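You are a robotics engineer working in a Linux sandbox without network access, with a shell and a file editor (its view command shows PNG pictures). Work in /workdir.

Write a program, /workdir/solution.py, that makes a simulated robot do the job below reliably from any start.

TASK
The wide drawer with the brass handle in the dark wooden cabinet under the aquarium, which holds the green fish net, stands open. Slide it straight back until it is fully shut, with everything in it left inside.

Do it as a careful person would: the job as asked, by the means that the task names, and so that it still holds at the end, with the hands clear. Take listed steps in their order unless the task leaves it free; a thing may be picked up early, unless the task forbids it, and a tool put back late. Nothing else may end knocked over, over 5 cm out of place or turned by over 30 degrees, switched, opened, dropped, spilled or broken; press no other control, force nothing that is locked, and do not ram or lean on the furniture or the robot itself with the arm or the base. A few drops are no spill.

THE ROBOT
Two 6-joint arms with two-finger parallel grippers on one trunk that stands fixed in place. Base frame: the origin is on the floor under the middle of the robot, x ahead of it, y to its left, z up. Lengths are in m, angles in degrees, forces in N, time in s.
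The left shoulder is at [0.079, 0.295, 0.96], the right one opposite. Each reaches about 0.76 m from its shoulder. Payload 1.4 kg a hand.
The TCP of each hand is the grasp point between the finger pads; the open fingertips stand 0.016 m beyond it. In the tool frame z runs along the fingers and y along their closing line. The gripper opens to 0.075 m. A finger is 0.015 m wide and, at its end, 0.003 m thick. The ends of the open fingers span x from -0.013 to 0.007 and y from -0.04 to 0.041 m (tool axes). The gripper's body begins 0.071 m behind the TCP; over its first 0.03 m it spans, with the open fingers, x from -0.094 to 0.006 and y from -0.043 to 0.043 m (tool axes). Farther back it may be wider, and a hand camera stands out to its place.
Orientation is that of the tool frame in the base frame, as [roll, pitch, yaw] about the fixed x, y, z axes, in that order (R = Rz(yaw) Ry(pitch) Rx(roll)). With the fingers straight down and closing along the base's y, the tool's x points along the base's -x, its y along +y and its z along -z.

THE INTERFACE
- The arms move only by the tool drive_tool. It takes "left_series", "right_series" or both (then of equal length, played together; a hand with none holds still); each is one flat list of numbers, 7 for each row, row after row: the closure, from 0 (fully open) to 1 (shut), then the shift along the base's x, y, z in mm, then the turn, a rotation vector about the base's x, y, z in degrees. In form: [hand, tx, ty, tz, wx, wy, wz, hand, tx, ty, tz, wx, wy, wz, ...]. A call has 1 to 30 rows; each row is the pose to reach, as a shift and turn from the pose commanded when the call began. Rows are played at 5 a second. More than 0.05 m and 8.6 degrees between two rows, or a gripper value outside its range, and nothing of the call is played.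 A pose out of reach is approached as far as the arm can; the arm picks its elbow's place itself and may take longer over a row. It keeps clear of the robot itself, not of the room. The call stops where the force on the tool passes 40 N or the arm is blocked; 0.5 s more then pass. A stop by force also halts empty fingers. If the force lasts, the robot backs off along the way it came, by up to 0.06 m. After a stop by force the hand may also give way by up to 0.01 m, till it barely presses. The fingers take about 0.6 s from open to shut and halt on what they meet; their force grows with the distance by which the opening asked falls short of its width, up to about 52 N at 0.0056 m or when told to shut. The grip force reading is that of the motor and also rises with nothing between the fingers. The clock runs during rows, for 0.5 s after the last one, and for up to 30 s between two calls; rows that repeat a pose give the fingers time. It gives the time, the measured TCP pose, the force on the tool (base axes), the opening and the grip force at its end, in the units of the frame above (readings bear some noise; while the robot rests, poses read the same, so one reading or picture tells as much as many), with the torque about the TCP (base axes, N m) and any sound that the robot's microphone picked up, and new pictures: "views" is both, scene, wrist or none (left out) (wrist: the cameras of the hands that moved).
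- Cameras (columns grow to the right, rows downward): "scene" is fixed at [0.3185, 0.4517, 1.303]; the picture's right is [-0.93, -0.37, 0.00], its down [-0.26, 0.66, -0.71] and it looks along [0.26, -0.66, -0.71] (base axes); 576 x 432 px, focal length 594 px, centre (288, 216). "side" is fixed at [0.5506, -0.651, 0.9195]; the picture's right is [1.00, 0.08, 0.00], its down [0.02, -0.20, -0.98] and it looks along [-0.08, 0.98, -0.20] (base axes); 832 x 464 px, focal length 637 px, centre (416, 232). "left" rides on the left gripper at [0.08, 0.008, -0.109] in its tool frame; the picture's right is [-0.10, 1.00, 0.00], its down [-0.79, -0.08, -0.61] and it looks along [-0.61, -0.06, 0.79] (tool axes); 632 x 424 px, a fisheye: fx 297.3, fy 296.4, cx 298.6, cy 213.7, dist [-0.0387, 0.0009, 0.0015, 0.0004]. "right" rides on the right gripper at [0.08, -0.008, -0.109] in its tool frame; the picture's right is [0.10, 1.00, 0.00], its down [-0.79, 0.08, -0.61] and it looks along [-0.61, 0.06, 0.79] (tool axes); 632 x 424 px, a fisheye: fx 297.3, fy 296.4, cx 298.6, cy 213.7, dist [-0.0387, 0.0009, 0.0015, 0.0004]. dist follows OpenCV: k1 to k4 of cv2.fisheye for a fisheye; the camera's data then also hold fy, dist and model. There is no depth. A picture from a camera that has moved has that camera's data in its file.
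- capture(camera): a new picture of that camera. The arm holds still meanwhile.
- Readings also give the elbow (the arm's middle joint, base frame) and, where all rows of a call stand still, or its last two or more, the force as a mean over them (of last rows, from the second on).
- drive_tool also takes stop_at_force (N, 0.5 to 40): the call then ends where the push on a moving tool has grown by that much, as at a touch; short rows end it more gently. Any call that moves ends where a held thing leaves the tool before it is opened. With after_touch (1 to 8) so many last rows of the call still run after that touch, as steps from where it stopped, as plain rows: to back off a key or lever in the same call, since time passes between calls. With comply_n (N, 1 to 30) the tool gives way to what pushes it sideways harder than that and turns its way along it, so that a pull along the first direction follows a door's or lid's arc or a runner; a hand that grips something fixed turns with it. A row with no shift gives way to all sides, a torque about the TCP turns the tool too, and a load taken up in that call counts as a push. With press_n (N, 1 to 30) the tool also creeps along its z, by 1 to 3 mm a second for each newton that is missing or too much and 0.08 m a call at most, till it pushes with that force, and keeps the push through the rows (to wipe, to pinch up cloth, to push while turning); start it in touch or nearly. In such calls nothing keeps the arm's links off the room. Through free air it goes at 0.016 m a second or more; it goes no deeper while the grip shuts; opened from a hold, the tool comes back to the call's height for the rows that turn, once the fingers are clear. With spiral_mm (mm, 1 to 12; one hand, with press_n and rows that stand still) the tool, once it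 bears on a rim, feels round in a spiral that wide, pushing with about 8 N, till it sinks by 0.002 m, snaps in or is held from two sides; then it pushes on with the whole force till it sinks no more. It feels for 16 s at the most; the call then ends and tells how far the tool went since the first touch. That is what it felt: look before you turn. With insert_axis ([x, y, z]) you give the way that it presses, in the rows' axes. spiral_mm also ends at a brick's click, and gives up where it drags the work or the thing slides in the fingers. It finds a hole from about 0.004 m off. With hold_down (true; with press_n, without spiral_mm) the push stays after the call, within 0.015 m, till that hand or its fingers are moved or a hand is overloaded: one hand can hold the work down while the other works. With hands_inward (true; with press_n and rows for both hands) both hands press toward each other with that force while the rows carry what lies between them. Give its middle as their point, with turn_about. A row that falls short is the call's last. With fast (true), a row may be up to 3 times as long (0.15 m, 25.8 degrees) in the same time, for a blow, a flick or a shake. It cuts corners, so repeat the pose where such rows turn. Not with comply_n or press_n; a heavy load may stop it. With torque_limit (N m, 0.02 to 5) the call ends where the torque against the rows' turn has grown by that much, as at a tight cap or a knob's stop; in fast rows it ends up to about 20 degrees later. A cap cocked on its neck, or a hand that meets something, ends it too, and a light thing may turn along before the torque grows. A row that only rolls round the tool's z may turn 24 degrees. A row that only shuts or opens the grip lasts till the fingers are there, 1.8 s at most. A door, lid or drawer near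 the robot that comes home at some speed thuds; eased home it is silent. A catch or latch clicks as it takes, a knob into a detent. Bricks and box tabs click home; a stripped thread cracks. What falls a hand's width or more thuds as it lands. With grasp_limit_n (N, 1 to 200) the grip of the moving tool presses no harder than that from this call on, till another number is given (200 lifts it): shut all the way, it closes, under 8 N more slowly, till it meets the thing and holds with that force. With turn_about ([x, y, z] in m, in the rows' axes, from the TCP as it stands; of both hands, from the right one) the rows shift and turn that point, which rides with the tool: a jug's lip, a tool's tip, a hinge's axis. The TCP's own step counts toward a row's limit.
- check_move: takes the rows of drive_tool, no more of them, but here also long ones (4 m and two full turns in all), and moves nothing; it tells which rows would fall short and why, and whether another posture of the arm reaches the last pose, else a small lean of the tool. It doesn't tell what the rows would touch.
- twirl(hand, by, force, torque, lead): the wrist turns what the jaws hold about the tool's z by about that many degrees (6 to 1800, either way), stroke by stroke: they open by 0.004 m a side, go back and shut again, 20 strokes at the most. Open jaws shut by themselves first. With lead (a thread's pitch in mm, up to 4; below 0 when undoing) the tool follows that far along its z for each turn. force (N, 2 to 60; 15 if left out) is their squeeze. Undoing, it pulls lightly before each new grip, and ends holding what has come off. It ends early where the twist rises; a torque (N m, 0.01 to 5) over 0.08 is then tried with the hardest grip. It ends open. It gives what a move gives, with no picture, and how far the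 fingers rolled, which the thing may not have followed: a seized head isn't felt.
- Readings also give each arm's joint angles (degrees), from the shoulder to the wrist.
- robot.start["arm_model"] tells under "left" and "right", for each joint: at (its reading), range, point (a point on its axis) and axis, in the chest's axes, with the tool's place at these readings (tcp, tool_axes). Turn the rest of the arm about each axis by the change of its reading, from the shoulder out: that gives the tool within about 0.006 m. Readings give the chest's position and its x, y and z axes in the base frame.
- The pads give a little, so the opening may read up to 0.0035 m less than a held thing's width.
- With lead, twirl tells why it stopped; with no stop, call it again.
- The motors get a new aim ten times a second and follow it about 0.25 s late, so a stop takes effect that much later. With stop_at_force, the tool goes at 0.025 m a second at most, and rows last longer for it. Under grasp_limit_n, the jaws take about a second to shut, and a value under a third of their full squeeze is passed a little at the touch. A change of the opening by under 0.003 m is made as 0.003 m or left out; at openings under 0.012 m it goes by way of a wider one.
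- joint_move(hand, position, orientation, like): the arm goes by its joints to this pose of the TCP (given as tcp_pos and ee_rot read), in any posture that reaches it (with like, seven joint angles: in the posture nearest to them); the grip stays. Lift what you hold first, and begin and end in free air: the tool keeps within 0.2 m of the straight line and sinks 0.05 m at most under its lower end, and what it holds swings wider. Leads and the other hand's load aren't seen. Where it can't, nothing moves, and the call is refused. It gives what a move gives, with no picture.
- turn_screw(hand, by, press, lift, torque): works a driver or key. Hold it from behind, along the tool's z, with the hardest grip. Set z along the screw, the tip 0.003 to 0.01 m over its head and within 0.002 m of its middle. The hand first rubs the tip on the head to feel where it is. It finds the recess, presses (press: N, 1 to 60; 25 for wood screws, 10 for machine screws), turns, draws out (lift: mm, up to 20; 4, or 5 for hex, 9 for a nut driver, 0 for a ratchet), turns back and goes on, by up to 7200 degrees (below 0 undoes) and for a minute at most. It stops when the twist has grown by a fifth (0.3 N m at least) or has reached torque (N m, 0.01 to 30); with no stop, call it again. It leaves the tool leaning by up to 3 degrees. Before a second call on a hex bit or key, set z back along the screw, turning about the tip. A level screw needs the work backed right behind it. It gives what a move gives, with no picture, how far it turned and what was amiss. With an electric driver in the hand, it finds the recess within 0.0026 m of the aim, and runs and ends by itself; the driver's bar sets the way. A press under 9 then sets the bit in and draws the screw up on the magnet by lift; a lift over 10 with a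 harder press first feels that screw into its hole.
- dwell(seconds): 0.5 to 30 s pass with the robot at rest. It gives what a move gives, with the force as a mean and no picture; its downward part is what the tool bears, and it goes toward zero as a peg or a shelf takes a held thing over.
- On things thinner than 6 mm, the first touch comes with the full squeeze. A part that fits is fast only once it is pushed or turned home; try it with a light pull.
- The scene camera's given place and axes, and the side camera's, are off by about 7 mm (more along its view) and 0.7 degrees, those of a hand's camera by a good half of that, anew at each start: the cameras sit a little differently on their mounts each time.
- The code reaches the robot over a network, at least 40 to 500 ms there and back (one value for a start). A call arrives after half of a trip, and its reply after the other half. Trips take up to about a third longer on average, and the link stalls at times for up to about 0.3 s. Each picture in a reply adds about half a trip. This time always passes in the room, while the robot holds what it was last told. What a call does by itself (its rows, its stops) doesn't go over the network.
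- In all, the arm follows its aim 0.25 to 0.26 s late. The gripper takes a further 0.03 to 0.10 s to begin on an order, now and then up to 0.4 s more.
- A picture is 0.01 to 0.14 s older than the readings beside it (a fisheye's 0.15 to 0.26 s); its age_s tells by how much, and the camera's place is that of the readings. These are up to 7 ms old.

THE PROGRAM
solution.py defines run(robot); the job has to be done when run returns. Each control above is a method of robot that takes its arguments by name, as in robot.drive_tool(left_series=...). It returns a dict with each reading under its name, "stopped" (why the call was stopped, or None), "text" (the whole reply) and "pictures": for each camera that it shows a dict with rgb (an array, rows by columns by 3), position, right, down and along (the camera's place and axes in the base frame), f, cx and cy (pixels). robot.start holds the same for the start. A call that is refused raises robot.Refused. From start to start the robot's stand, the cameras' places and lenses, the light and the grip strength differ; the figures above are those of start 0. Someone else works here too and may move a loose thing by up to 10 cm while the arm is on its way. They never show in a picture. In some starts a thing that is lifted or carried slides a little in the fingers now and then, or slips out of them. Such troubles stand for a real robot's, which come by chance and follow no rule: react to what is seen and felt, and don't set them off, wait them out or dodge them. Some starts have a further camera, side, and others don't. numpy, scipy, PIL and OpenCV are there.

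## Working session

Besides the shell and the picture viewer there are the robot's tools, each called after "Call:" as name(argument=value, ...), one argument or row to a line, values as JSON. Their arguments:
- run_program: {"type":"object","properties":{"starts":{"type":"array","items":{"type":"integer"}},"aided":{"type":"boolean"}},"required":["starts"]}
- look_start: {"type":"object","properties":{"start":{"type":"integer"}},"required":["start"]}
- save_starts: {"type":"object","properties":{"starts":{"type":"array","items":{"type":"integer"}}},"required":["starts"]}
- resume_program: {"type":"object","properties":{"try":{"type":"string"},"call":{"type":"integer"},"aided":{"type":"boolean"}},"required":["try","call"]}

Start 0 reads:
time_s: 0.0
left_tcp_pos: [0.3371, 0.2104, 0.8093]
left_ee_rot: [179.8, 0.6, -180.0]
left_wrist_force: [-0.8, 0.8, 0.1]
left_ft_torque: [0.04, -0.02, 0.0]
left_finger_gap: 0.075
left_finger_force: 0.1
left_joint angles: [15.8, 24.3, 0.0, 116.1, 39.1, 90.4, 15.8]
left_elbow: [0.1842, 0.2651, 1.2011]
right_tcp_pos: [0.3675, -0.145, 0.9037]
right_ee_rot: [179.3, 0.5, -179.8]
right_wrist_force: [-0.7, -0.3, -0.5]
right_ft_torque: [0.0, -0.01, 0.03]
right_finger_gap: 0.075
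right_finger_force: 0.1
right_joint angles: [23.6, 25.7, 0.0, 90.3, 63.2, 89.5, 23.4]
right_elbow: [0.183, -0.2459, 1.198]
chest position: [0.0, -0.0, 0.96]
chest axes: [[1.0, -0.0002, 0.0], [0.0002, 1.0, 0.0], [0.0, 0.0, 1.0]]
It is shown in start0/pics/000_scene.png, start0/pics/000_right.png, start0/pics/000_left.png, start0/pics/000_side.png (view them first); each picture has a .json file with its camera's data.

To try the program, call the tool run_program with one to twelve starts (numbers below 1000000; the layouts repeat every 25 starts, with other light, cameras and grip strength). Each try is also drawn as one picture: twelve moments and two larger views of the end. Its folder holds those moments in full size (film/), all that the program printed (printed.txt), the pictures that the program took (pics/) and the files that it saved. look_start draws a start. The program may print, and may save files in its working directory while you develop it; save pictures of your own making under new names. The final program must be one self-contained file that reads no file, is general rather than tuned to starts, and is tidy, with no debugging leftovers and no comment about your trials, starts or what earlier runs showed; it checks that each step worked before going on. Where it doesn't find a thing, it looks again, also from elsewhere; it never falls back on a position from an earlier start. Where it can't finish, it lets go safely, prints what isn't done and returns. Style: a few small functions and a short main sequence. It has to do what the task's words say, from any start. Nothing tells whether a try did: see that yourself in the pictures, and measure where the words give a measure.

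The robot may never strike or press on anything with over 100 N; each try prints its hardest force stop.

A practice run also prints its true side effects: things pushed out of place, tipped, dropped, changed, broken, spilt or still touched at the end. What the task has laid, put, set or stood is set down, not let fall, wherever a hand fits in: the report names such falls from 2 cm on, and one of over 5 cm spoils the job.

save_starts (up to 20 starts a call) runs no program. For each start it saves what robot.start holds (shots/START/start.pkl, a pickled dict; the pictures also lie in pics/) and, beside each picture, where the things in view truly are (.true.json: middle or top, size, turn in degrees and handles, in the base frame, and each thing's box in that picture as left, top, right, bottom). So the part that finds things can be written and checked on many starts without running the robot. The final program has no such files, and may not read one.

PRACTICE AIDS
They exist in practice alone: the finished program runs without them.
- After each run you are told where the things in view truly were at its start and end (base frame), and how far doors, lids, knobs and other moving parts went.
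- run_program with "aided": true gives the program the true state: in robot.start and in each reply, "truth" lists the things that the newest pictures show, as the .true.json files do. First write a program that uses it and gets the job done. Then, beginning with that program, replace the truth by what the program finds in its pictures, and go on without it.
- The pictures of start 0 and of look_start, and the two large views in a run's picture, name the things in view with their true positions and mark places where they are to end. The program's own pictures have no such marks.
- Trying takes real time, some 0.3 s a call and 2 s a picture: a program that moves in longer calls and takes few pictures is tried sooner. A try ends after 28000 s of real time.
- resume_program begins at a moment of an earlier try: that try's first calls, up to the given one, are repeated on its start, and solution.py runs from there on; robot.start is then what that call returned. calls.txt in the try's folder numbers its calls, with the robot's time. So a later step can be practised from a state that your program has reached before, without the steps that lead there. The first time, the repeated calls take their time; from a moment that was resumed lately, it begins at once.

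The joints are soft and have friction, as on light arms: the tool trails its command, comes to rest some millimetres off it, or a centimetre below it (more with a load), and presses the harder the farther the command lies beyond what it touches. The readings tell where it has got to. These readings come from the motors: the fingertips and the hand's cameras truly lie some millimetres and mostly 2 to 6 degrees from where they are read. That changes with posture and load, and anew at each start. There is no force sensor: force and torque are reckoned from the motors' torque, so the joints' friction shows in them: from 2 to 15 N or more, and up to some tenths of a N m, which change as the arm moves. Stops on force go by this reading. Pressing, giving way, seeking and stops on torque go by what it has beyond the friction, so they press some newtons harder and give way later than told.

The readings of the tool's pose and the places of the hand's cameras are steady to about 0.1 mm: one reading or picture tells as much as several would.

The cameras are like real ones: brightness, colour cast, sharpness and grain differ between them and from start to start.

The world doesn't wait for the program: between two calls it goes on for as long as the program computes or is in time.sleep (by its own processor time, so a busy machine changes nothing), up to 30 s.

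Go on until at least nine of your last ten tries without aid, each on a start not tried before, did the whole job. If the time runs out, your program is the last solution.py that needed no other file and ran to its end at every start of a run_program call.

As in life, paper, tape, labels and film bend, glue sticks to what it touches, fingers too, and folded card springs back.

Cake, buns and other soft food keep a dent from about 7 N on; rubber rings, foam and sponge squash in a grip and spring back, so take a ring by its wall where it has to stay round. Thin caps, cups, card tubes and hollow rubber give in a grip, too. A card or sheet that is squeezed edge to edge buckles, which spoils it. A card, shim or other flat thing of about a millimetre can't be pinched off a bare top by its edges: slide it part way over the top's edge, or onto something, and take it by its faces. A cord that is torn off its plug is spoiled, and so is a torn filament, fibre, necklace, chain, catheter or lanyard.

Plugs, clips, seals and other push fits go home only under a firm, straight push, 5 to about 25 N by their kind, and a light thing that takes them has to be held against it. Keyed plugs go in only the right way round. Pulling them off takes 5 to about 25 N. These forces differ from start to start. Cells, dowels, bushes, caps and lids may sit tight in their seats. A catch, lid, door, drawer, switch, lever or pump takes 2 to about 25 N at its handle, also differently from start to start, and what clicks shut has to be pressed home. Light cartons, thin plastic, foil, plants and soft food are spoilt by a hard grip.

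```bash
cd /workdir; ls -laR . | head -50; cat start0/pics/*.json
```

```text
.:
total 16
drwxr-xr-x  4 agent agent 4096 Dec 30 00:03 .
drwxr-xr-x 22 root  root  4096 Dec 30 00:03 ..
drwxr-xr-x  2 agent agent 4096 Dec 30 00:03 pics
drwxr-xr-x  3 agent agent 4096 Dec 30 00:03 start0

./pics:
total 8
drwxr-xr-x 2 agent agent 4096 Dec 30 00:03 .
drwxr-xr-x 4 agent agent 4096 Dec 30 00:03 ..

./start0:
total 12
drwxr-xr-x 3 agent agent 4096 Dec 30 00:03 .
drwxr-xr-x 4 agent agent 4096 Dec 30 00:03 ..
drwxr-xr-x 2 agent agent 4096 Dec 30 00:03 pics

./start0/pics:
total 1664
drwxr-xr-x 2 agent agent   4096 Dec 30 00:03 .
drwxr-xr-x 3 agent agent   4096 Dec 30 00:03 ..
-rw-r--r-- 1 agent agent    275 Jan  1  1970 000_left.json
-rw-r--r-- 1 agent agent 371909 Jan  1  1970 000_left.png
-rw-r--r-- 1 agent agent    274 Jan  1  1970 000_right.json
-rw-r--r-- 1 agent agent 347071 Jan  1  1970 000_right.png
-rw-r--r-- 1 agent agent    198 Jan  1  1970 000_scene.json
-rw-r--r-- 1 agent agent 403208 Jan  1  1970 000_scene.png
-rw-r--r-- 1 agent agent    193 Jan  1  1970 000_side.json
-rw-r--r-- 1 agent agent 552741 Jan  1  1970 000_side.png
{"position": [0.2559, 0.2178, 0.9173], "right": [0.0965, 0.9953, 0.0058], "down": [0.7803, -0.0793, 0.6203], "along": [0.6179, -0.0553, -0.7843], "f": 297.3, "cx": 298.6, "cy": 213.7, "fy": 296.4, "dist": [-0.0387, 0.0009, 0.0015, 0.0004], "model": "fisheye", "age_s": 0.167}{"position": [0.2862, -0.1549, 1.0117], "right": [-0.1016, 0.9948, 0.0123], "down": [0.7811, 0.072, 0.6202], "along": [0.6161, 0.0726, -0.7844], "f": 297.3, "cx": 298.6, "cy": 213.7, "fy": 296.4, "dist": [-0.0387, 0.0009, 0.0015, 0.0004], "model": "fisheye", "age_s": 0.203}{"position": [0.3185, 0.4517, 1.303], "right": [-0.9277, -0.3732, 0.0], "down": [-0.2637, 0.6554, -0.7077],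 "along": [0.2641, -0.6566, -0.7065], "f": 593.5, "cx": 288.0, "cy": 216.0, "age_s": 0.047}{"position": [0.5506, -0.651, 0.9195], "right": [0.997, 0.0778, 0.0], "down": [0.0156, -0.2, -0.9797], "along": [-0.0763, 0.9767, -0.2006], "f": 637.4, "cx": 416.0, "cy": 232.0, "age_s": 0.023}
```

View /workdir/start0/pics/000_scene.png

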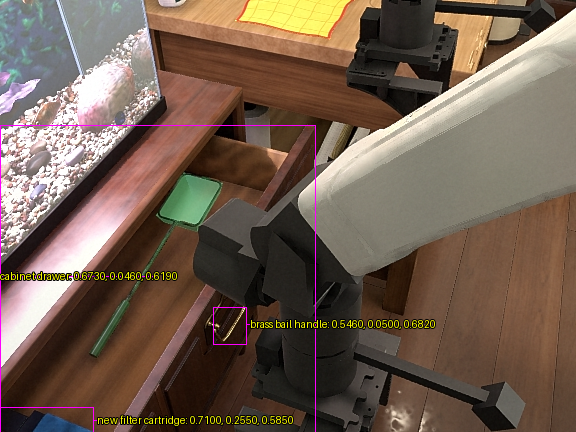

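View /workdir/start0/pics/000_right.png

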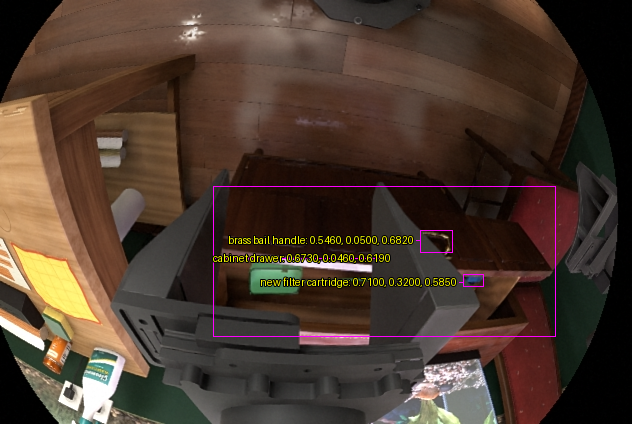

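View /workdir/start0/pics/000_left.png

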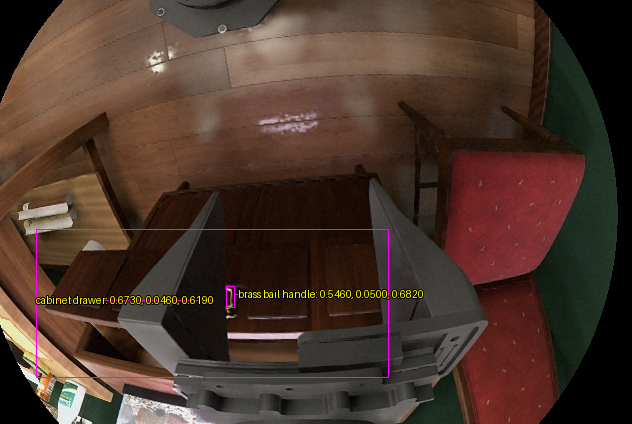

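View /workdir/start0/pics/000_side.png

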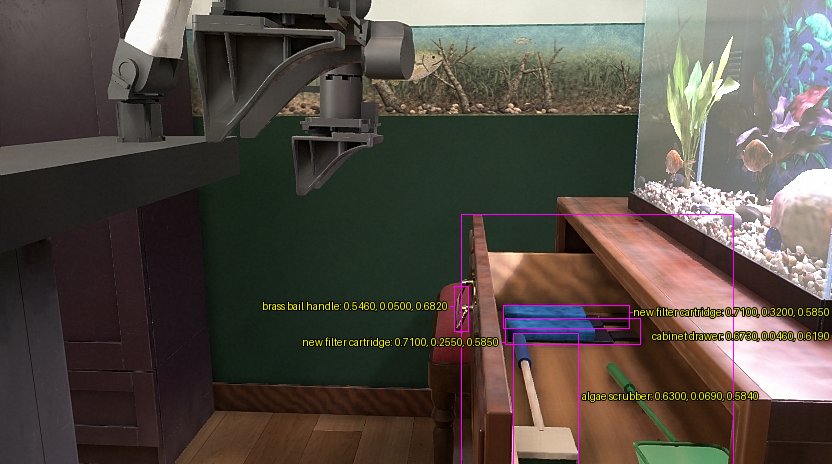

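Call:
save_starts(
  starts=[0,1,2,3,4,5,6,7,8,9,10,11,12,13,14,15,16,17,18,19],
)

```text
shots/0: start.pkl, pics/000_scene.true.json, pics/000_right.true.json, pics/000_left.true.json, pics/000_side.true.json
shots/1: start.pkl, pics/000_scene.true.json, pics/000_right.true.json, pics/000_left.true.json, pics/000_side.true.json
shots/2: start.pkl, pics/000_scene.true.json, pics/000_right.true.json, pics/000_left.true.json, pics/000_side.true.json
shots/3: start.pkl, pics/000_scene.true.json, pics/000_right.true.json, pics/000_left.true.json, pics/000_side.true.json
shots/4: start.pkl, pics/000_scene.true.json, pics/000_right.true.json, pics/000_left.true.json, pics/000_side.true.json
shots/5: start.pkl, pics/000_scene.true.json, pics/000_right.true.json, pics/000_left.true.json, pics/000_side.true.json
shots/6: start.pkl, pics/000_scene.true.json, pics/000_right.true.json, pics/000_left.true.json, pics/000_side.true.json
shots/7: start.pkl, pics/000_scene.true.json, pics/000_right.true.json, pics/000_left.true.json, pics/000_side.true.json
shots/8: start.pkl, pics/000_scene.true.json, pics/000_right.true.json, pics/000_left.true.json, pics/000_side.true.json
shots/9: start.pkl, pics/000_scene.true.json, pics/000_right.true.json, pics/000_left.true.json, pics/000_side.true.json
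shots/10: start.pkl, pics/000_scene.true.json, pics/000_right.true.json, pics/000_left.true.json, pics/000_side.true.json
shots/11: start.pkl, pics/000_scene.true.json, pics/000_right.true.json, pics/000_left.true.json, pics/000_side.true.json
shots/12: start.pkl, pics/000_scene.true.json, pics/000_right.true.json, pics/000_left.true.json, pics/000_side.true.json
shots/13: start.pkl, pics/000_scene.true.json, pics/000_right.true.json, pics/000_left.true.json, pics/000_side.true.json
shots/14: start.pkl, pics/000_scene.true.json, pics/000_right.true.json, pics/000_left.true.json, pics/000_side.true.json
shots/15: start.pkl, pics/000_scene.true.json, pics/000_right.true.json, pics/000_left.true.json, pics/000_side.true.json
shots/16: start.pkl, pics/000_scene.true.json, pics/000_right.true.json, pics/000_left.true.json, pics/000_side.true.json
shots/17: start.pkl, pics/000_scene.true.json, pics/000_right.true.json, pics/000_left.true.json, pics/000_side.true.json
shots/18: start.pkl, pics/000_scene.true.json, pics/000_right.true.json, pics/000_left.true.json, pics/000_side.true.json
shots/19: start.pkl, pics/000_scene.true.json, pics/000_right.true.json, pics/000_left.true.json, pics/000_side.true.json
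```

Call:
look_start(
  start=1,
)

```text
time_s: 0.0
left_tcp_pos: [0.3758, 0.1245, 0.8908]
left_ee_rot: [-180.0, 0.7, 179.8]
left_wrist_force: [0.0, -0.4, -1.2]
left_ft_torque: [0.02, -0.02, 0.03]
left_finger_gap: 0.075
left_finger_force: 0.1
left_joint angles: [26.1, 30.1, 0.0, 86.7, 62.6, 90.3, 25.9]
left_elbow: [0.197, 0.2332, 1.1891]
right_tcp_pos: [0.3626, -0.1585, 0.8394]
right_ee_rot: [179.4, 0.5, -180.0]
right_wrist_force: [0.1, 0.1, -0.3]
right_ft_torque: [-0.02, 0.01, -0.03]
right_finger_gap: 0.075
right_finger_force: 0.1
right_joint angles: [22.1, 28.5, 0.0, 101.7, 49.2, 89.6, 22.1]
right_elbow: [0.195, -0.245, 1.192]
chest position: [-0.0001, -0.0001, 0.96]
chest axes: [[1.0, -0.0002, 0.0], [0.0002, 1.0, 0.0], [0.0, 0.0, 1.0]]
pictures: runs/002_start1/pics/000_scene.png, runs/002_start1/pics/000_right.png, runs/002_start1/pics/000_left.png, runs/002_start1/pics/000_side.png
```

Call:
save_starts(
  starts=[20,21,22,23,24,25,26,27,28,29,30,31,32,33,34,35,36,37,38,39],
)

```text
shots/20: start.pkl, pics/000_scene.true.json, pics/000_right.true.json, pics/000_left.true.json, pics/000_side.true.json
shots/21: start.pkl, pics/000_scene.true.json, pics/000_right.true.json, pics/000_left.true.json, pics/000_side.true.json
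shots/22: start.pkl, pics/000_scene.true.json, pics/000_right.true.json, pics/000_left.true.json, pics/000_side.true.json
shots/23: start.pkl, pics/000_scene.true.json, pics/000_right.true.json, pics/000_left.true.json, pics/000_side.true.json
shots/24: start.pkl, pics/000_scene.true.json, pics/000_right.true.json, pics/000_left.true.json, pics/000_side.true.json
shots/25: start.pkl, pics/000_scene.true.json, pics/000_right.true.json, pics/000_left.true.json, pics/000_side.true.json
shots/26: start.pkl, pics/000_scene.true.json, pics/000_right.true.json, pics/000_left.true.json, pics/000_side.true.json
shots/27: start.pkl, pics/000_scene.true.json, pics/000_right.true.json, pics/000_left.true.json, pics/000_side.true.json
shots/28: start.pkl, pics/000_scene.true.json, pics/000_right.true.json, pics/000_left.true.json, pics/000_side.true.json
shots/29: start.pkl, pics/000_scene.true.json, pics/000_right.true.json, pics/000_left.true.json, pics/000_side.true.json
shots/30: start.pkl, pics/000_scene.true.json, pics/000_right.true.json, pics/000_left.true.json, pics/000_side.true.json
shots/31: start.pkl, pics/000_scene.true.json, pics/000_right.true.json, pics/000_left.true.json, pics/000_side.true.json
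shots/32: start.pkl, pics/000_scene.true.json, pics/000_right.true.json, pics/000_left.true.json, pics/000_side.true.json
shots/33: start.pkl, pics/000_scene.true.json, pics/000_right.true.json, pics/000_left.true.json, pics/000_side.true.json
shots/34: start.pkl, pics/000_scene.true.json, pics/000_right.true.json, pics/000_left.true.json, pics/000_side.true.json
shots/35: start.pkl, pics/000_scene.true.json, pics/000_right.true.json, pics/000_left.true.json, pics/000_side.true.json
shots/36: start.pkl, pics/000_scene.true.json, pics/000_right.true.json, pics/000_left.true.json, pics/000_side.true.json
shots/37: start.pkl, pics/000_scene.true.json, pics/000_right.true.json, pics/000_left.true.json, pics/000_side.true.json
shots/38: start.pkl, pics/000_scene.true.json, pics/000_right.true.json, pics/000_left.true.json, pics/000_side.true.json
shots/39: start.pkl, pics/000_scene.true.json, pics/000_right.true.json, pics/000_left.true.json, pics/000_side.true.json
```

```bash
cd /workdir; ls shots/0 shots/0/pics; cat shots/0/pics/*.true.json; python -c "
import pickle
d=pickle.load(open('shots/0/start.pkl','rb'))
for k,v in d.items():
    if k=='pictures':
        for c,p in v.items(): print(c,{a:(b if a!='rgb' else b.shape) for a,b in p.items()})
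    else: print(k,repr(v))
"; nproc; python -c "import cv2,scipy,numpy;print(cv2.__version__,scipy.__version__,numpy.__version__)"; pip list 2>/dev/null
```

```text
shots/0:
pics
start.pkl

shots/0/pics:
000_left.json
000_left.png
000_left.true.json
000_right.json
000_right.png
000_right.true.json
000_scene.json
000_scene.png
000_scene.true.json
000_side.json
000_side.png
000_side.true.json
{"time_s": 0.0, "things": [{"name": "cabinet drawer", "centre": [0.673, 0.046, 0.619], "handles": [[0.543, 0.05, 0.676]], "moves": "slides", "axis": [-1.0, 0.0, 0.0], "now": 0.15, "shut_open": [0.0, 0.25], "box": [36, 229, 388, 377]}, {"name": "brass bail handle", "centre": [0.546, 0.05, 0.682], "handles": [[0.979, 0.3, 0.108]], "moves": "turns", "axis": [0.0, 1.0, 0.0], "pivot": [0.553, 0.05, 0.701], "now": -0.0, "shut_open": [0.0, 80.0], "box": [226, 286, 234, 307]}, {"name": "algae scrubber", "centre": [0.63, 0.069, 0.584], "size": [0.319, 0.06, 0.021], "yaw": -90.0, "tilt": 1, "foot_top_z": [0.572, 0.597]}, {"name": "new filter cartridge", "centre": [0.71, 0.255, 0.585], "size": [0.05, 0.02, 0.19], "yaw": -90.0, "tilt": 90, "foot_top_z": [0.575, 0.595]}, {"name": "new filter cartridge", "centre": [0.71, 0.32, 0.585], "size": [0.05, 0.02, 0.19], "yaw": -90.0, "tilt": 90, "foot_top_z": [0.575, 0.595]}]}{"time_s": 0.0, "things": [{"name": "cabinet drawer", "centre": [0.673, 0.046, 0.619], "handles": [[0.543, 0.05, 0.676]], "moves": "slides", "axis": [-1.0, 0.0, 0.0], "now": 0.15, "shut_open": [0.0, 0.25], "box": [213, 186, 555, 336]}, {"name": "brass bail handle", "centre": [0.546, 0.05, 0.682], "handles": [[0.979, 0.3, 0.108]], "moves": "turns", "axis": [0.0, 1.0, 0.0], "pivot": [0.553, 0.05, 0.701], "now": -0.0, "shut_open": [0.0, 80.0], "box": [420, 230, 452, 252]}, {"name": "algae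 scrubber", "centre": [0.63, 0.069, 0.584], "size": [0.319, 0.06, 0.021], "yaw": -90.0, "tilt": 1, "foot_top_z": [0.572, 0.597]}, {"name": "new filter cartridge", "centre": [0.71, 0.255, 0.585], "size": [0.05, 0.02, 0.19], "yaw": -90.0, "tilt": 90, "foot_top_z": [0.575, 0.595]}, {"name": "new filter cartridge", "centre": [0.71, 0.32, 0.585], "size": [0.05, 0.02, 0.19], "yaw": -90.0, "tilt": 90, "foot_top_z": [0.575, 0.595], "box": [463, 274, 483, 286]}]}{"time_s": 0.0, "things": [{"name": "cabinet drawer", "centre": [0.673, 0.046, 0.619], "handles": [[0.543, 0.05, 0.676]], "moves": "slides", "axis": [-1.0, 0.0, 0.0], "now": 0.15, "shut_open": [0.0, 0.25], "box": [0, 125, 315, 432]}, {"name": "brass bail handle", "centre": [0.546, 0.05, 0.682], "handles": [[0.979, 0.3, 0.108]], "moves": "turns", "axis": [0.0, 1.0, 0.0], "pivot": [0.553, 0.05, 0.701], "now": -0.0, "shut_open": [0.0, 80.0], "box": [213, 307, 246, 344]}, {"name": "algae scrubber", "centre": [0.63, 0.069, 0.584], "size": [0.319, 0.06, 0.021], "yaw": -90.0, "tilt": 1, "foot_top_z": [0.572, 0.597]}, {"name": "new filter cartridge", "centre": [0.71, 0.255, 0.585], "size": [0.05, 0.02, 0.19], "yaw": -90.0, "tilt": 90, "foot_top_z": [0.575, 0.595], "box": [0, 407, 93, 432]}, {"name": "new filter cartridge", "centre": [0.71, 0.32, 0.585], "size": [0.05, 0.02, 0.19], "yaw": -90.0, "tilt": 90, "foot_top_z": [0.575, 0.595]}]}{"time_s": 0.0, "things": [{"name": "cabinet drawer", "centre": [0.673, 0.046, 0.619], "handles": [[0.543, 0.05, 0.676]], "moves": "slides", "axis": [-1.0, 0.0, 0.0], "now": 0.15, "shut_open": [0.0, 0.25], "box": [461, 214, 733, 464]}, {"name": "brass bail handle", "centre": [0.546, 0.05, 0.682], "handles": [[0.979, 0.3, 0.108]], "moves": "turns", "axis": [0.0, 1.0, 0.0], "pivot": [0.553, 0.05, 0.701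], "now": -0.0, "shut_open": [0.0, 80.0], "box": [454, 286, 468, 331]}, {"name": "algae scrubber", "centre": [0.63, 0.069, 0.584], "size": [0.319, 0.06, 0.021], "yaw": -90.0, "tilt": 1, "foot_top_z": [0.572, 0.597], "box": [513, 333, 578, 464]}, {"name": "new filter cartridge", "centre": [0.71, 0.255, 0.585], "size": [0.05, 0.02, 0.19], "yaw": -90.0, "tilt": 90, "foot_top_z": [0.575, 0.595], "box": [505, 318, 640, 344]}, {"name": "new filter cartridge", "centre": [0.71, 0.32, 0.585], "size": [0.05, 0.02, 0.19], "yaw": -90.0, "tilt": 90, "foot_top_z": [0.575, 0.595], "box": [503, 305, 629, 328]}]}stopped None
text 'time_s: 0.0\nleft_tcp_pos: [0.3371, 0.2104, 0.8093]\nleft_ee_rot: [179.8, 0.6, -180.0]\nleft_wrist_force: [-0.8, 0.8, 0.1]\nleft_ft_torque: [0.04, -0.02, 0.0]\nleft_finger_gap: 0.075\nleft_finger_force: 0.1\nleft_joint angles: [15.8, 24.3, 0.0, 116.1, 39.1, 90.4, 15.8]\nleft_elbow: [0.1842, 0.2651, 1.2011]\nright_tcp_pos: [0.3675, -0.145, 0.9037]\nright_ee_rot: [179.3, 0.5, -179.8]\nright_wrist_force: [-0.7, -0.3, -0.5]\nright_ft_torque: [0.0, -0.01, 0.03]\nright_finger_gap: 0.075\nright_finger_force: 0.1\nright_joint angles: [23.6, 25.7, 0.0, 90.3, 63.2, 89.5, 23.4]\nright_elbow: [0.183, -0.2459, 1.198]\nchest position: [0.0, -0.0, 0.96]\nchest axes: [[1.0, -0.0002, 0.0], [0.0002, 1.0, 0.0], [0.0, 0.0, 1.0]]'
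time_s 0.0
left_tcp_pos [0.3371, 0.2104, 0.8093]
left_ee_rot [179.8, 0.6, -180.0]
left_wrist_force [-0.8, 0.8, 0.1]
left_ft_torque [0.04, -0.02, 0.0]
left_finger_gap 0.075
left_finger_force 0.1
left_joint angles [15.8, 24.3, 0.0, 116.1, 39.1, 90.4, 15.8]
left_elbow [0.1842, 0.2651, 1.2011]
right_tcp_pos [0.3675, -0.145, 0.9037]
right_ee_rot [179.3, 0.5, -179.8]
right_wrist_force [-0.7, -0.3, -0.5]
right_ft_torque [0.0, -0.01, 0.03]
right_finger_gap 0.075
right_finger_force 0.1
right_joint angles [23.6, 25.7, 0.0, 90.3, 63.2, 89.5, 23.4]
right_elbow [0.183, -0.2459, 1.198]
chest position [0.0, -0.0, 0.96]
chest axes [[1.0, -0.0002, 0.0], [0.0002, 1.0, 0.0], [0.0, 0.0, 1.0]]
scene {'position': array([0.3185, 0.4517, 1.303 ]), 'right': array([-0.9277, -0.3732,  0.    ]), 'down': array([-0.2637,  0.6554, -0.7077]), 'along': array([ 0.2641, -0.6566, -0.7065]), 'f': 593.5, 'cx': 288.0, 'cy': 216.0, 'age_s': 0.047, 'rgb': (432, 576, 3)}
right {'position': array([ 0.2862, -0.1549,  1.0117]), 'right': array([-0.1016,  0.9948,  0.0123]), 'down': array([0.7811, 0.072 , 0.6202]), 'along': array([ 0.6161,  0.0726, -0.7844]), 'f': 297.3, 'cx': 298.6, 'cy': 213.7, 'fy': 296.4, 'dist': array([-0.0387,  0.0009,  0.0015,  0.0004]), 'model': 'fisheye', 'age_s': 0.203, 'rgb': (424, 632, 3)}
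left {'position': array([0.2559, 0.2178, 0.9173]), 'right': array([0.0965, 0.9953, 0.0058]), 'down': array([ 0.7803, -0.0793,  0.6203]), 'along': array([ 0.6179, -0.0553, -0.7843]), 'f': 297.3, 'cx': 298.6, 'cy': 213.7, 'fy': 296.4, 'dist': array([-0.0387,  0.0009,  0.0015,  0.0004]), 'model': 'fisheye', 'age_s': 0.167, 'rgb': (424, 632, 3)}
side {'position': array([ 0.5506, -0.651 ,  0.9195]), 'right': array([0.997 , 0.0778, 0.    ]), 'down': array([ 0.0156, -0.2   , -0.9797]), 'along': array([-0.0763,  0.9767, -0.2006]), 'f': 637.4, 'cx': 416.0, 'cy': 232.0, 'age_s': 0.023, 'rgb': (464, 832, 3)}
arm_model {'left': {'at': [15.78, 24.26, 0.0, 116.13, 39.07, 90.38, 15.79], 'range': [[-148.0, 173.0], [-88.0, 118.0], [0.0, 0.0], [2.0, 175.0], [-88.0, 88.0], [2.0, 178.0], [-118.0, 118.0]], 'point': [[0.06, 0.3, -0.0409], [0.0792, 0.2945, 0.0], [0.0792, 0.2945, 0.0], [0.1836, 0.265, 0.2407], [0.3784, 0.21, 0.0902], [0.4171, 0.1991, 0.0166], [0.3795, 0.2099, -0.0191]], 'axis': [[0.0, 0.0, -1.0], [0.272, 0.9623, 0.0], [0.0, 0.0, 0.0], [0.272, 0.9623, 0.0], [0.272, 0.9623, 0.0], [0.9623, -0.272, 0.0094], [-0.0109, -0.0039, 0.9999]], 'slides': [False, False, False, False, False, False, False], 'tcp': [0.3369, 0.2104, -0.1506], 'tool_axes': [[-0.9999, -0.0001, -0.0109], [-0.0002, 1.0, 0.0039], [0.0109, 0.0039, -0.9999]]}, 'right': {'at': [23.57, 25.73, 0.0, 90.27, 63.25, 89.53, 23.39], 'range': [[-148.0, 173.0], [-88.0, 118.0], [0.0, 0.0], [2.0, 175.0], [-88.0, 88.0], [2.0, 178.0], [-118.0, 118.0]], 'point': [[0.06, -0.3, -0.0409], [0.0783, -0.292, 0.0], [0.0783, -0.292, 0.0], [0.1834, -0.2462, 0.2378], [0.4093, -0.1476, 0.1843], [0.4464, -0.1314, 0.1109], [0.4105, -0.1468, 0.0751]], 'axis': [[0.0, 0.0, 1.0], [-0.3998, 0.9166, 0.0], [0.0, 0.0, 0.0], [-0.3998, 0.9166, 0.0], [-0.3998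, 0.9166, 0.0], [-0.9165, -0.3998, -0.0131], [0.0087, 0.0127, -0.9999]], 'slides': [False, False, False, False, False, False, False], 'tcp': [0.3677, -0.1453, -0.0563], 'tool_axes': [[-1.0, -0.003, -0.0088], [-0.0031, 0.9999, 0.0127], [0.0087, 0.0127, -0.9999]]}}
2
4.12.0 1.16.1 2.3.5
```

```bash
cd /workdir; cat > survey.py <<'E'
import pickle,json,glob,os,numpy as np
from PIL import Image, ImageDraw
for s in range(40):
    d=pickle.load(open(f'shots/{s}/start.pkl','rb'))
    th={}
    for f in glob.glob(f'shots/{s}/pics/*.true.json'):
        for t in json.load(open(f))['things']:
            th[t['name']]=t
    dr=th.get('cabinet drawer'); h=th.get('brass bail handle')
    print(s,dr['centre'],dr['handles'],dr['axis'],dr['now'],h and h['pivot'],list(d['pictures']),d['left_tcp_pos'],d['right_tcp_pos'],d['chest position'],np.round(d['pictures']['scene']['position'],2),np.round(d['pictures']['scene']['along'],2),[k for k in th if k not in('cabinet drawer','brass bail handle')])
for cam in ['scene','side','left','right']:
  for part in (0,1):
    ims=[]
    for s in range(part*20,part*20+20):
        d=pickle.load(open(f'shots/{s}/start.pkl','rb'))
        if cam in d['pictures']:
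            im=Image.fromarray(d['pictures'][cam]['rgb']).resize((400,290)); ImageDraw.Draw(im).text((3,3),str(s),fill=(255,255,0)); ims.append(im)
    M=Image.new('RGB',(2000,290*4))
    for i,im in enumerate(ims): M.paste(im,(i%5*400,i//5*290))
    M.save(f'pics/m_{cam}{part}.png')
E
python survey.py
```

```text
0 [0.673, 0.046, 0.619] [[0.543, 0.05, 0.676]] [-1.0, 0.0, 0.0] 0.15 [0.553, 0.05, 0.701] ['scene', 'right', 'left', 'side'] [0.3371, 0.2104, 0.8093] [0.3675, -0.145, 0.9037] [0.0, -0.0, 0.96] [0.32 0.45 1.3 ] [ 0.26 -0.66 -0.71] ['algae scrubber', 'new filter cartridge']
1 [0.623, -0.004, 0.619] [[0.493, 0.0, 0.676]] [-1.0, 0.0, 0.0] 0.15 [0.503, 0.0, 0.701] ['scene', 'right', 'left', 'side'] [0.3758, 0.1245, 0.8908] [0.3626, -0.1585, 0.8394] [-0.0001, -0.0001, 0.96] [0.18 0.43 1.24] [ 0.4 -0.7 -0.6] ['new filter cartridge', 'fish net']
2 [0.673, -0.004, 0.619] [[0.543, 0.0, 0.676]] [-1.0, 0.0, 0.0] 0.15 [0.553, 0.0, 0.701] ['scene', 'right', 'left', 'side'] [0.3673, 0.1451, 0.8407] [0.4082, -0.1468, 0.8527] [0.0001, -0.0001, 0.9598] [0.46 0.5  1.25] [ 0.05 -0.75 -0.66] ['algae scrubber', 'new filter cartridge', 'fish net']
3 [0.673, 0.046, 0.619] [[0.543, 0.05, 0.676]] [-1.0, 0.0, 0.0] 0.15 [0.553, 0.05, 0.701] ['scene', 'right', 'left', 'side'] [0.3726, 0.1996, 0.875] [0.364, -0.1539, 0.8882] [0.0001, 0.0002, 0.96] [0.28 0.46 1.27] [ 0.32 -0.65 -0.69] ['algae scrubber', 'new filter cartridge']
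4 [0.623, -0.004, 0.619] [[0.493, 0.0, 0.676]] [-1.0, 0.0, 0.0] 0.15 [0.503, 0.0, 0.701] ['scene', 'right', 'left', 'side'] [0.3617, 0.1613, 0.8807] [0.3688, -0.1377, 0.8458] [-0.0001, 0.0, 0.9601] [0.47 0.56 1.2 ] [-0.03 -0.81 -0.59] ['algae scrubber', 'fish net', 'new filter cartridge']
5 [0.673, -0.004, 0.619] [[0.543, 0.0, 0.676]] [-1.0, 0.0, 0.0] 0.15 [0.553, 0.0, 0.701] ['scene', 'right', 'left', 'side'] [0.3643, 0.1543, 0.882] [0.3611, -0.1589, 0.8501] [0.0002, -0.0003, 0.9602] [ 0.73 -0.49  1.2 ] [-0.22  0.75 -0.63] ['algae scrubber', 'new filter cartridge']
6 [0.673, 0.046, 0.619] [[0.543, 0.05, 0.676]] [-1.0, 0.0, 0.0] 0.15 [0.553, 0.05, 0.701] ['scene', 'right', 'left', 'side'] [0.3583, 0.1673, 0.9078] [0.3747, -0.1206, 0.9139] [-0.0001, 0.0001, 0.96] [ 0.71 -0.37  1.3 ] [-0.3   0.56 -0.77] ['algae scrubber']
7 [0.623, -0.004, 0.619] [[0.493, 0.0, 0.676]] [-1.0, 0.0, 0.0] 0.15 [0.503, 0.0, 0.701] ['scene', 'right', 'left', 'side'] [0.3928, 0.2144, 0.871] [0.4157, -0.1756, 0.858] [-0.0001, -0.0001, 0.96] [0.64 0.54 1.19] [-0.25 -0.76 -0.6 ] ['algae scrubber', 'new filter cartridge', 'fish net']
8 [0.673, -0.004, 0.619] [[0.543, 0.0, 0.676]] [-1.0, 0.0, 0.0] 0.15 [0.553, 0.0, 0.701] ['scene', 'right', 'left', 'side'] [0.3481, 0.1873, 0.8528] [0.3721, -0.1354, 0.8173] [0.0002, -0.0001, 0.9599] [0.39 0.52 1.25] [ 0.14 -0.77 -0.62] ['algae scrubber', 'fish net', 'new filter cartridge']
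9 [0.673, 0.046, 0.619] [[0.543, 0.05, 0.676]] [-1.0, 0.0, 0.0] 0.15 [0.553, 0.05, 0.701] ['scene', 'right', 'left', 'side'] [0.3842, 0.1761, 0.8767] [0.3826, -0.093, 0.8155] [-0.0001, 0.0001, 0.96] [ 0.48 -0.46  1.25] [ 0.02  0.75 -0.66] ['algae scrubber', 'fish net', 'new filter cartridge']
10 [0.623, -0.004, 0.619] [[0.493, 0.0, 0.676]] [-1.0, 0.0, 0.0] 0.15 [0.503, 0.0, 0.701] ['scene', 'right', 'left', 'side'] [0.3673, 0.1468, 0.8972] [0.362, -0.1596, 0.8975] [-0.0, 0.0001, 0.9601] [ 0.62 -0.55  1.16] [-0.14  0.82 -0.56] ['algae scrubber', 'new filter cartridge', 'fish net']
11 [0.673, -0.004, 0.619] [[0.543, 0.0, 0.676]] [-1.0, 0.0, 0.0] 0.15 [0.553, 0.0, 0.701] ['scene', 'right', 'left', 'side'] [0.3948, 0.1839, 0.8809] [0.3714, -0.1331, 0.893] [0.0002, -0.0002, 0.96] [0.56 0.46 1.31] [-0.08 -0.65 -0.75] ['new filter cartridge', 'algae scrubber']
12 [0.673, 0.046, 0.619] [[0.543, 0.05, 0.676]] [-1.0, 0.0, 0.0] 0.15 [0.553, 0.05, 0.701] ['scene', 'right', 'left', 'side'] [0.3513, 0.1808, 0.8438] [0.368, -0.1435, 0.82] [-0.0, 0.0001, 0.96] [0.37 0.57 1.17] [ 0.18 -0.81 -0.55] ['algae scrubber', 'new filter cartridge', 'fish net']
13 [0.623, -0.004, 0.619] [[0.493, 0.0, 0.676]] [-1.0, 0.0, 0.0] 0.15 [0.503, 0.0, 0.701] ['scene', 'right', 'left', 'side'] [0.3681, 0.1482, 0.9051] [0.3667, -0.1464, 0.8761] [0.0001, -0.0001, 0.9599] [0.72 0.4  1.27] [-0.29 -0.61 -0.74] ['algae scrubber', 'new filter cartridge', 'fish net']
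14 [0.673, -0.004, 0.619] [[0.543, 0.0, 0.676]] [-1.0, 0.0, 0.0] 0.15 [0.553, 0.0, 0.701] ['scene', 'right', 'left', 'side'] [0.3994, 0.1926, 0.8221] [0.3459, -0.1887, 0.8442] [-0.0, -0.0001, 0.9602] [0.74 0.33 1.33] [-0.33 -0.5  -0.8 ] ['new filter cartridge', 'algae scrubber']
15 [0.673, 0.046, 0.619] [[0.543, 0.05, 0.676]] [-1.0, 0.0, 0.0] 0.15 [0.553, 0.05, 0.701] ['scene', 'right', 'left', 'side'] [0.3586, 0.1676, 0.885] [0.3807, -0.1027, 0.8837] [0.0, -0.0, 0.9598] [0.29 0.53 1.22] [ 0.29 -0.75 -0.59] ['algae scrubber']
16 [0.623, -0.004, 0.619] [[0.493, 0.0, 0.676]] [-1.0, 0.0, 0.0] 0.15 [0.503, 0.0, 0.701] ['scene', 'right', 'left', 'side'] [0.3872, 0.1705, 0.8647] [0.4082, -0.1362, 0.8315] [-0.0, -0.0, 0.96] [0.38 0.57 1.18] [ 0.1  -0.83 -0.55] ['algae scrubber', 'fish net', 'new filter cartridge']
17 [0.673, -0.004, 0.619] [[0.543, 0.0, 0.676]] [-1.0, 0.0, 0.0] 0.15 [0.553, 0.0, 0.701] ['scene', 'right', 'left', 'side'] [0.4256, 0.2018, 0.8217] [0.4103, -0.1652, 0.867] [0.0, 0.0002, 0.9598] [0.69 0.42 1.3 ] [-0.17 -0.63 -0.76] ['new filter cartridge', 'algae scrubber', 'fish net']
18 [0.673, 0.046, 0.619] [[0.543, 0.05, 0.676]] [-1.0, 0.0, 0.0] 0.15 [0.553, 0.05, 0.701] ['scene', 'right', 'left', 'side'] [0.3492, 0.1877, 0.8627] [0.3778, -0.1136, 0.9108] [-0.0001, 0.0, 0.9601] [0.24 0.48 1.25] [ 0.37 -0.67 -0.64] ['algae scrubber', 'new filter cartridge']
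19 [0.623, -0.004, 0.619] [[0.493, 0.0, 0.676]] [-1.0, 0.0, 0.0] 0.15 [0.503, 0.0, 0.701] ['scene', 'right', 'left', 'side'] [0.3782, 0.1972, 0.8225] [0.399, -0.1994, 0.8561] [0.0002, 0.0001, 0.9601] [0.64 0.56 1.12] [-0.26 -0.82 -0.5 ] ['new filter cartridge', 'algae scrubber', 'fish net']
20 [0.673, -0.004, 0.619] [[0.543, 0.0, 0.676]] [-1.0, 0.0, 0.0] 0.15 [0.553, 0.0, 0.701] ['scene', 'right', 'left', 'side'] [0.4084, 0.201, 0.8565] [0.4403, -0.1915, 0.8302] [0.0001, 0.0001, 0.9599] [0.58 0.55 1.19] [-0.11 -0.8  -0.59] ['algae scrubber', 'new filter cartridge', 'fish net']
21 [0.673, 0.046, 0.619] [[0.543, 0.05, 0.676]] [-1.0, 0.0, 0.0] 0.15 [0.553, 0.05, 0.701] ['scene', 'right', 'left', 'side'] [0.4378, 0.2871, 0.8222] [0.3824, -0.0962, 0.8202] [0.0, 0.0, 0.9601] [ 0.58 -0.5   1.12] [-0.01  0.86 -0.52] ['new filter cartridge', 'algae scrubber', 'fish net']
22 [0.623, -0.004, 0.619] [[0.493, 0.0, 0.676]] [-1.0, 0.0, 0.0] 0.15 [0.503, 0.0, 0.701] ['scene', 'right', 'left', 'side'] [0.3929, 0.1955, 0.8191] [0.4211, -0.1408, 0.8133] [-0.0001, 0.0001, 0.96] [ 0.37 -0.58  1.1 ] [ 0.11  0.88 -0.46] ['algae scrubber', 'new filter cartridge', 'fish net']
23 [0.673, -0.004, 0.619] [[0.543, 0.0, 0.676]] [-1.0, 0.0, 0.0] 0.15 [0.553, 0.0, 0.701] ['scene', 'right', 'left', 'side'] [0.3722, 0.1338, 0.8677] [0.3524, -0.1829, 0.8416] [0.0001, -0.0, 0.9597] [0.58 0.49 1.23] [-0.11 -0.74 -0.67] ['algae scrubber', 'new filter cartridge']
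24 [0.673, -0.004, 0.619] [[0.543, 0.0, 0.676]] [-1.0, 0.0, 0.0] 0.15 [0.553, 0.0, 0.701] ['scene', 'right', 'left', 'side'] [0.3892, 0.1608, 0.8505] [0.3744, -0.1224, 0.9116] [0.0001, -0.0003, 0.9601] [ 0.62 -0.57  1.12] [-0.08  0.86 -0.51] ['algae scrubber', 'new filter cartridge']
25 [0.673, 0.046, 0.619] [[0.543, 0.05, 0.676]] [-1.0, 0.0, 0.0] 0.15 [0.553, 0.05, 0.701] ['scene', 'right', 'left', 'side'] [0.4362, 0.285, 0.8529] [0.3824, -0.0995, 0.8351] [-0.0001, -0.0001, 0.96] [ 0.64 -0.49  1.13] [-0.2   0.81 -0.55] ['new filter cartridge', 'algae scrubber', 'fish net']
26 [0.623, -0.004, 0.619] [[0.493, 0.0, 0.676]] [-1.0, 0.0, 0.0] 0.15 [0.503, 0.0, 0.701] ['scene', 'right', 'left', 'side'] [0.3905, 0.154, 0.8833] [0.3739, -0.1252, 0.8697] [-0.0, 0.0001, 0.96] [ 0.71 -0.37  1.28] [-0.34  0.53 -0.77] ['algae scrubber', 'new filter cartridge', 'fish net']
27 [0.673, -0.004, 0.619] [[0.543, 0.0, 0.676]] [-1.0, 0.0, 0.0] 0.15 [0.553, 0.0, 0.701] ['scene', 'right', 'left', 'side'] [0.3557, 0.1712, 0.9159] [0.3688, -0.1404, 0.9112] [0.0, 0.0, 0.96] [0.74 0.38 1.31] [-0.32 -0.56 -0.76] ['algae scrubber']
28 [0.673, 0.046, 0.619] [[0.543, 0.05, 0.676]] [-1.0, 0.0, 0.0] 0.15 [0.553, 0.05, 0.701] ['scene', 'right', 'left', 'side'] [0.4387, 0.2734, 0.8622] [0.3713, -0.1359, 0.8568] [-0.0001, -0.0001, 0.9599] [ 0.54 -0.5   1.17] [-0.06  0.82 -0.57] ['new filter cartridge', 'algae scrubber']
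29 [0.623, -0.004, 0.619] [[0.493, 0.0, 0.676]] [-1.0, 0.0, 0.0] 0.15 [0.503, 0.0, 0.701] ['scene', 'right', 'left', 'side'] [0.3604, 0.164, 0.9166] [0.4256, -0.1801, 0.8483] [-0.0, -0.0, 0.9601] [0.27 0.77 1.45] [ 0.17 -0.76 -0.63] ['algae scrubber', 'fish net', 'new filter cartridge']
30 [0.673, -0.004, 0.619] [[0.543, 0.0, 0.676]] [-1.0, 0.0, 0.0] 0.15 [0.553, 0.0, 0.701] ['scene', 'right', 'left', 'side'] [0.3542, 0.1767, 0.8649] [0.3689, -0.1344, 0.8872] [0.0, -0.0, 0.96] [ 0.56 -0.47  1.26] [-0.08  0.7  -0.71] ['algae scrubber', 'new filter cartridge']
31 [0.673, 0.046, 0.619] [[0.543, 0.05, 0.676]] [-1.0, 0.0, 0.0] 0.15 [0.553, 0.05, 0.701] ['scene', 'right', 'left', 'side'] [0.4394, 0.2134, 0.8491] [0.3758, -0.1172, 0.8609] [0.0, 0.0001, 0.96] [0.18 0.9  1.29] [ 0.29 -0.84 -0.46] ['new filter cartridge', 'algae scrubber']
32 [0.623, -0.004, 0.619] [[0.493, 0.0, 0.676]] [-1.0, 0.0, 0.0] 0.15 [0.503, 0.0, 0.701] ['scene', 'right', 'left', 'side'] [0.373, 0.1316, 0.8906] [0.3587, -0.1659, 0.9095] [-0.0002, 0.0001, 0.9599] [ 0.55 -0.62  1.1 ] [-0.05  0.89 -0.46] ['algae scrubber', 'new filter cartridge']
33 [0.673, -0.004, 0.619] [[0.543, 0.0, 0.676]] [-1.0, 0.0, 0.0] 0.15 [0.553, 0.0, 0.701] ['scene', 'right', 'left', 'side'] [0.3715, 0.1345, 0.8222] [0.3628, -0.1587, 0.8083] [0.0001, 0.0002, 0.9601] [ 0.74 -0.44  1.26] [-0.33  0.61 -0.72] ['algae scrubber', 'new filter cartridge', 'fish net']
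34 [0.673, 0.046, 0.619] [[0.543, 0.05, 0.676]] [-1.0, 0.0, 0.0] 0.15 [0.553, 0.05, 0.701] ['scene', 'right', 'left', 'side'] [0.3943, 0.1801, 0.8785] [0.4152, -0.1715, 0.8464] [-0.0, 0.0, 0.96] [ 0.54 -0.48  1.28] [-0.06  0.73 -0.68] ['algae scrubber', 'new filter cartridge', 'fish net']
35 [0.623, -0.004, 0.619] [[0.493, 0.0, 0.676]] [-1.0, 0.0, 0.0] 0.15 [0.503, 0.0, 0.701] ['scene', 'right', 'left', 'side'] [0.3481, 0.1877, 0.9087] [0.4142, -0.1529, 0.8622] [0.0001, 0.0001, 0.96] [ 0.32 -0.57  1.12] [ 0.17  0.86 -0.47] ['algae scrubber', 'fish net', 'new filter cartridge', 'feeding flap']
36 [0.673, -0.004, 0.619] [[0.543, 0.0, 0.676]] [-1.0, 0.0, 0.0] 0.15 [0.553, 0.0, 0.701] ['scene', 'right', 'left', 'side'] [0.3964, 0.1414, 0.8664] [0.3488, -0.1856, 0.8657] [0.0, 0.0001, 0.96] [ 0.28 -0.59  1.11] [ 0.29  0.85 -0.43] ['algae scrubber', 'new filter cartridge']
37 [0.673, 0.046, 0.619] [[0.543, 0.05, 0.676]] [-1.0, 0.0, 0.0] 0.15 [0.553, 0.05, 0.701] ['scene', 'right', 'left', 'side'] [0.3305, 0.2164, 0.8919] [0.4082, -0.1311, 0.8083] [0.0001, 0.0, 0.96] [ 0.48 -0.46  1.27] [ 0.03  0.74 -0.68] ['algae scrubber', 'fish net']
38 [0.623, -0.004, 0.619] [[0.493, 0.0, 0.676]] [-1.0, 0.0, 0.0] 0.15 [0.503, 0.0, 0.701] ['scene', 'right', 'left', 'side'] [0.386, 0.1993, 0.8291] [0.4254, -0.2324, 0.8528] [-0.0002, 0.0, 0.96] [0.6  0.41 1.3 ] [-0.11 -0.62 -0.78] ['new filter cartridge', 'algae scrubber', 'fish net']
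39 [0.673, -0.004, 0.619] [[0.543, 0.0, 0.676]] [-1.0, 0.0, 0.0] 0.15 [0.553, 0.0, 0.701] ['scene', 'right', 'left', 'side'] [0.3486, 0.1865, 0.9049] [0.3609, -0.1557, 0.8113] [-0.0, 0.0001, 0.9601] [ 0.75 -0.31  1.33] [-0.34  0.47 -0.81] ['algae scrubber', 'fish net']
```

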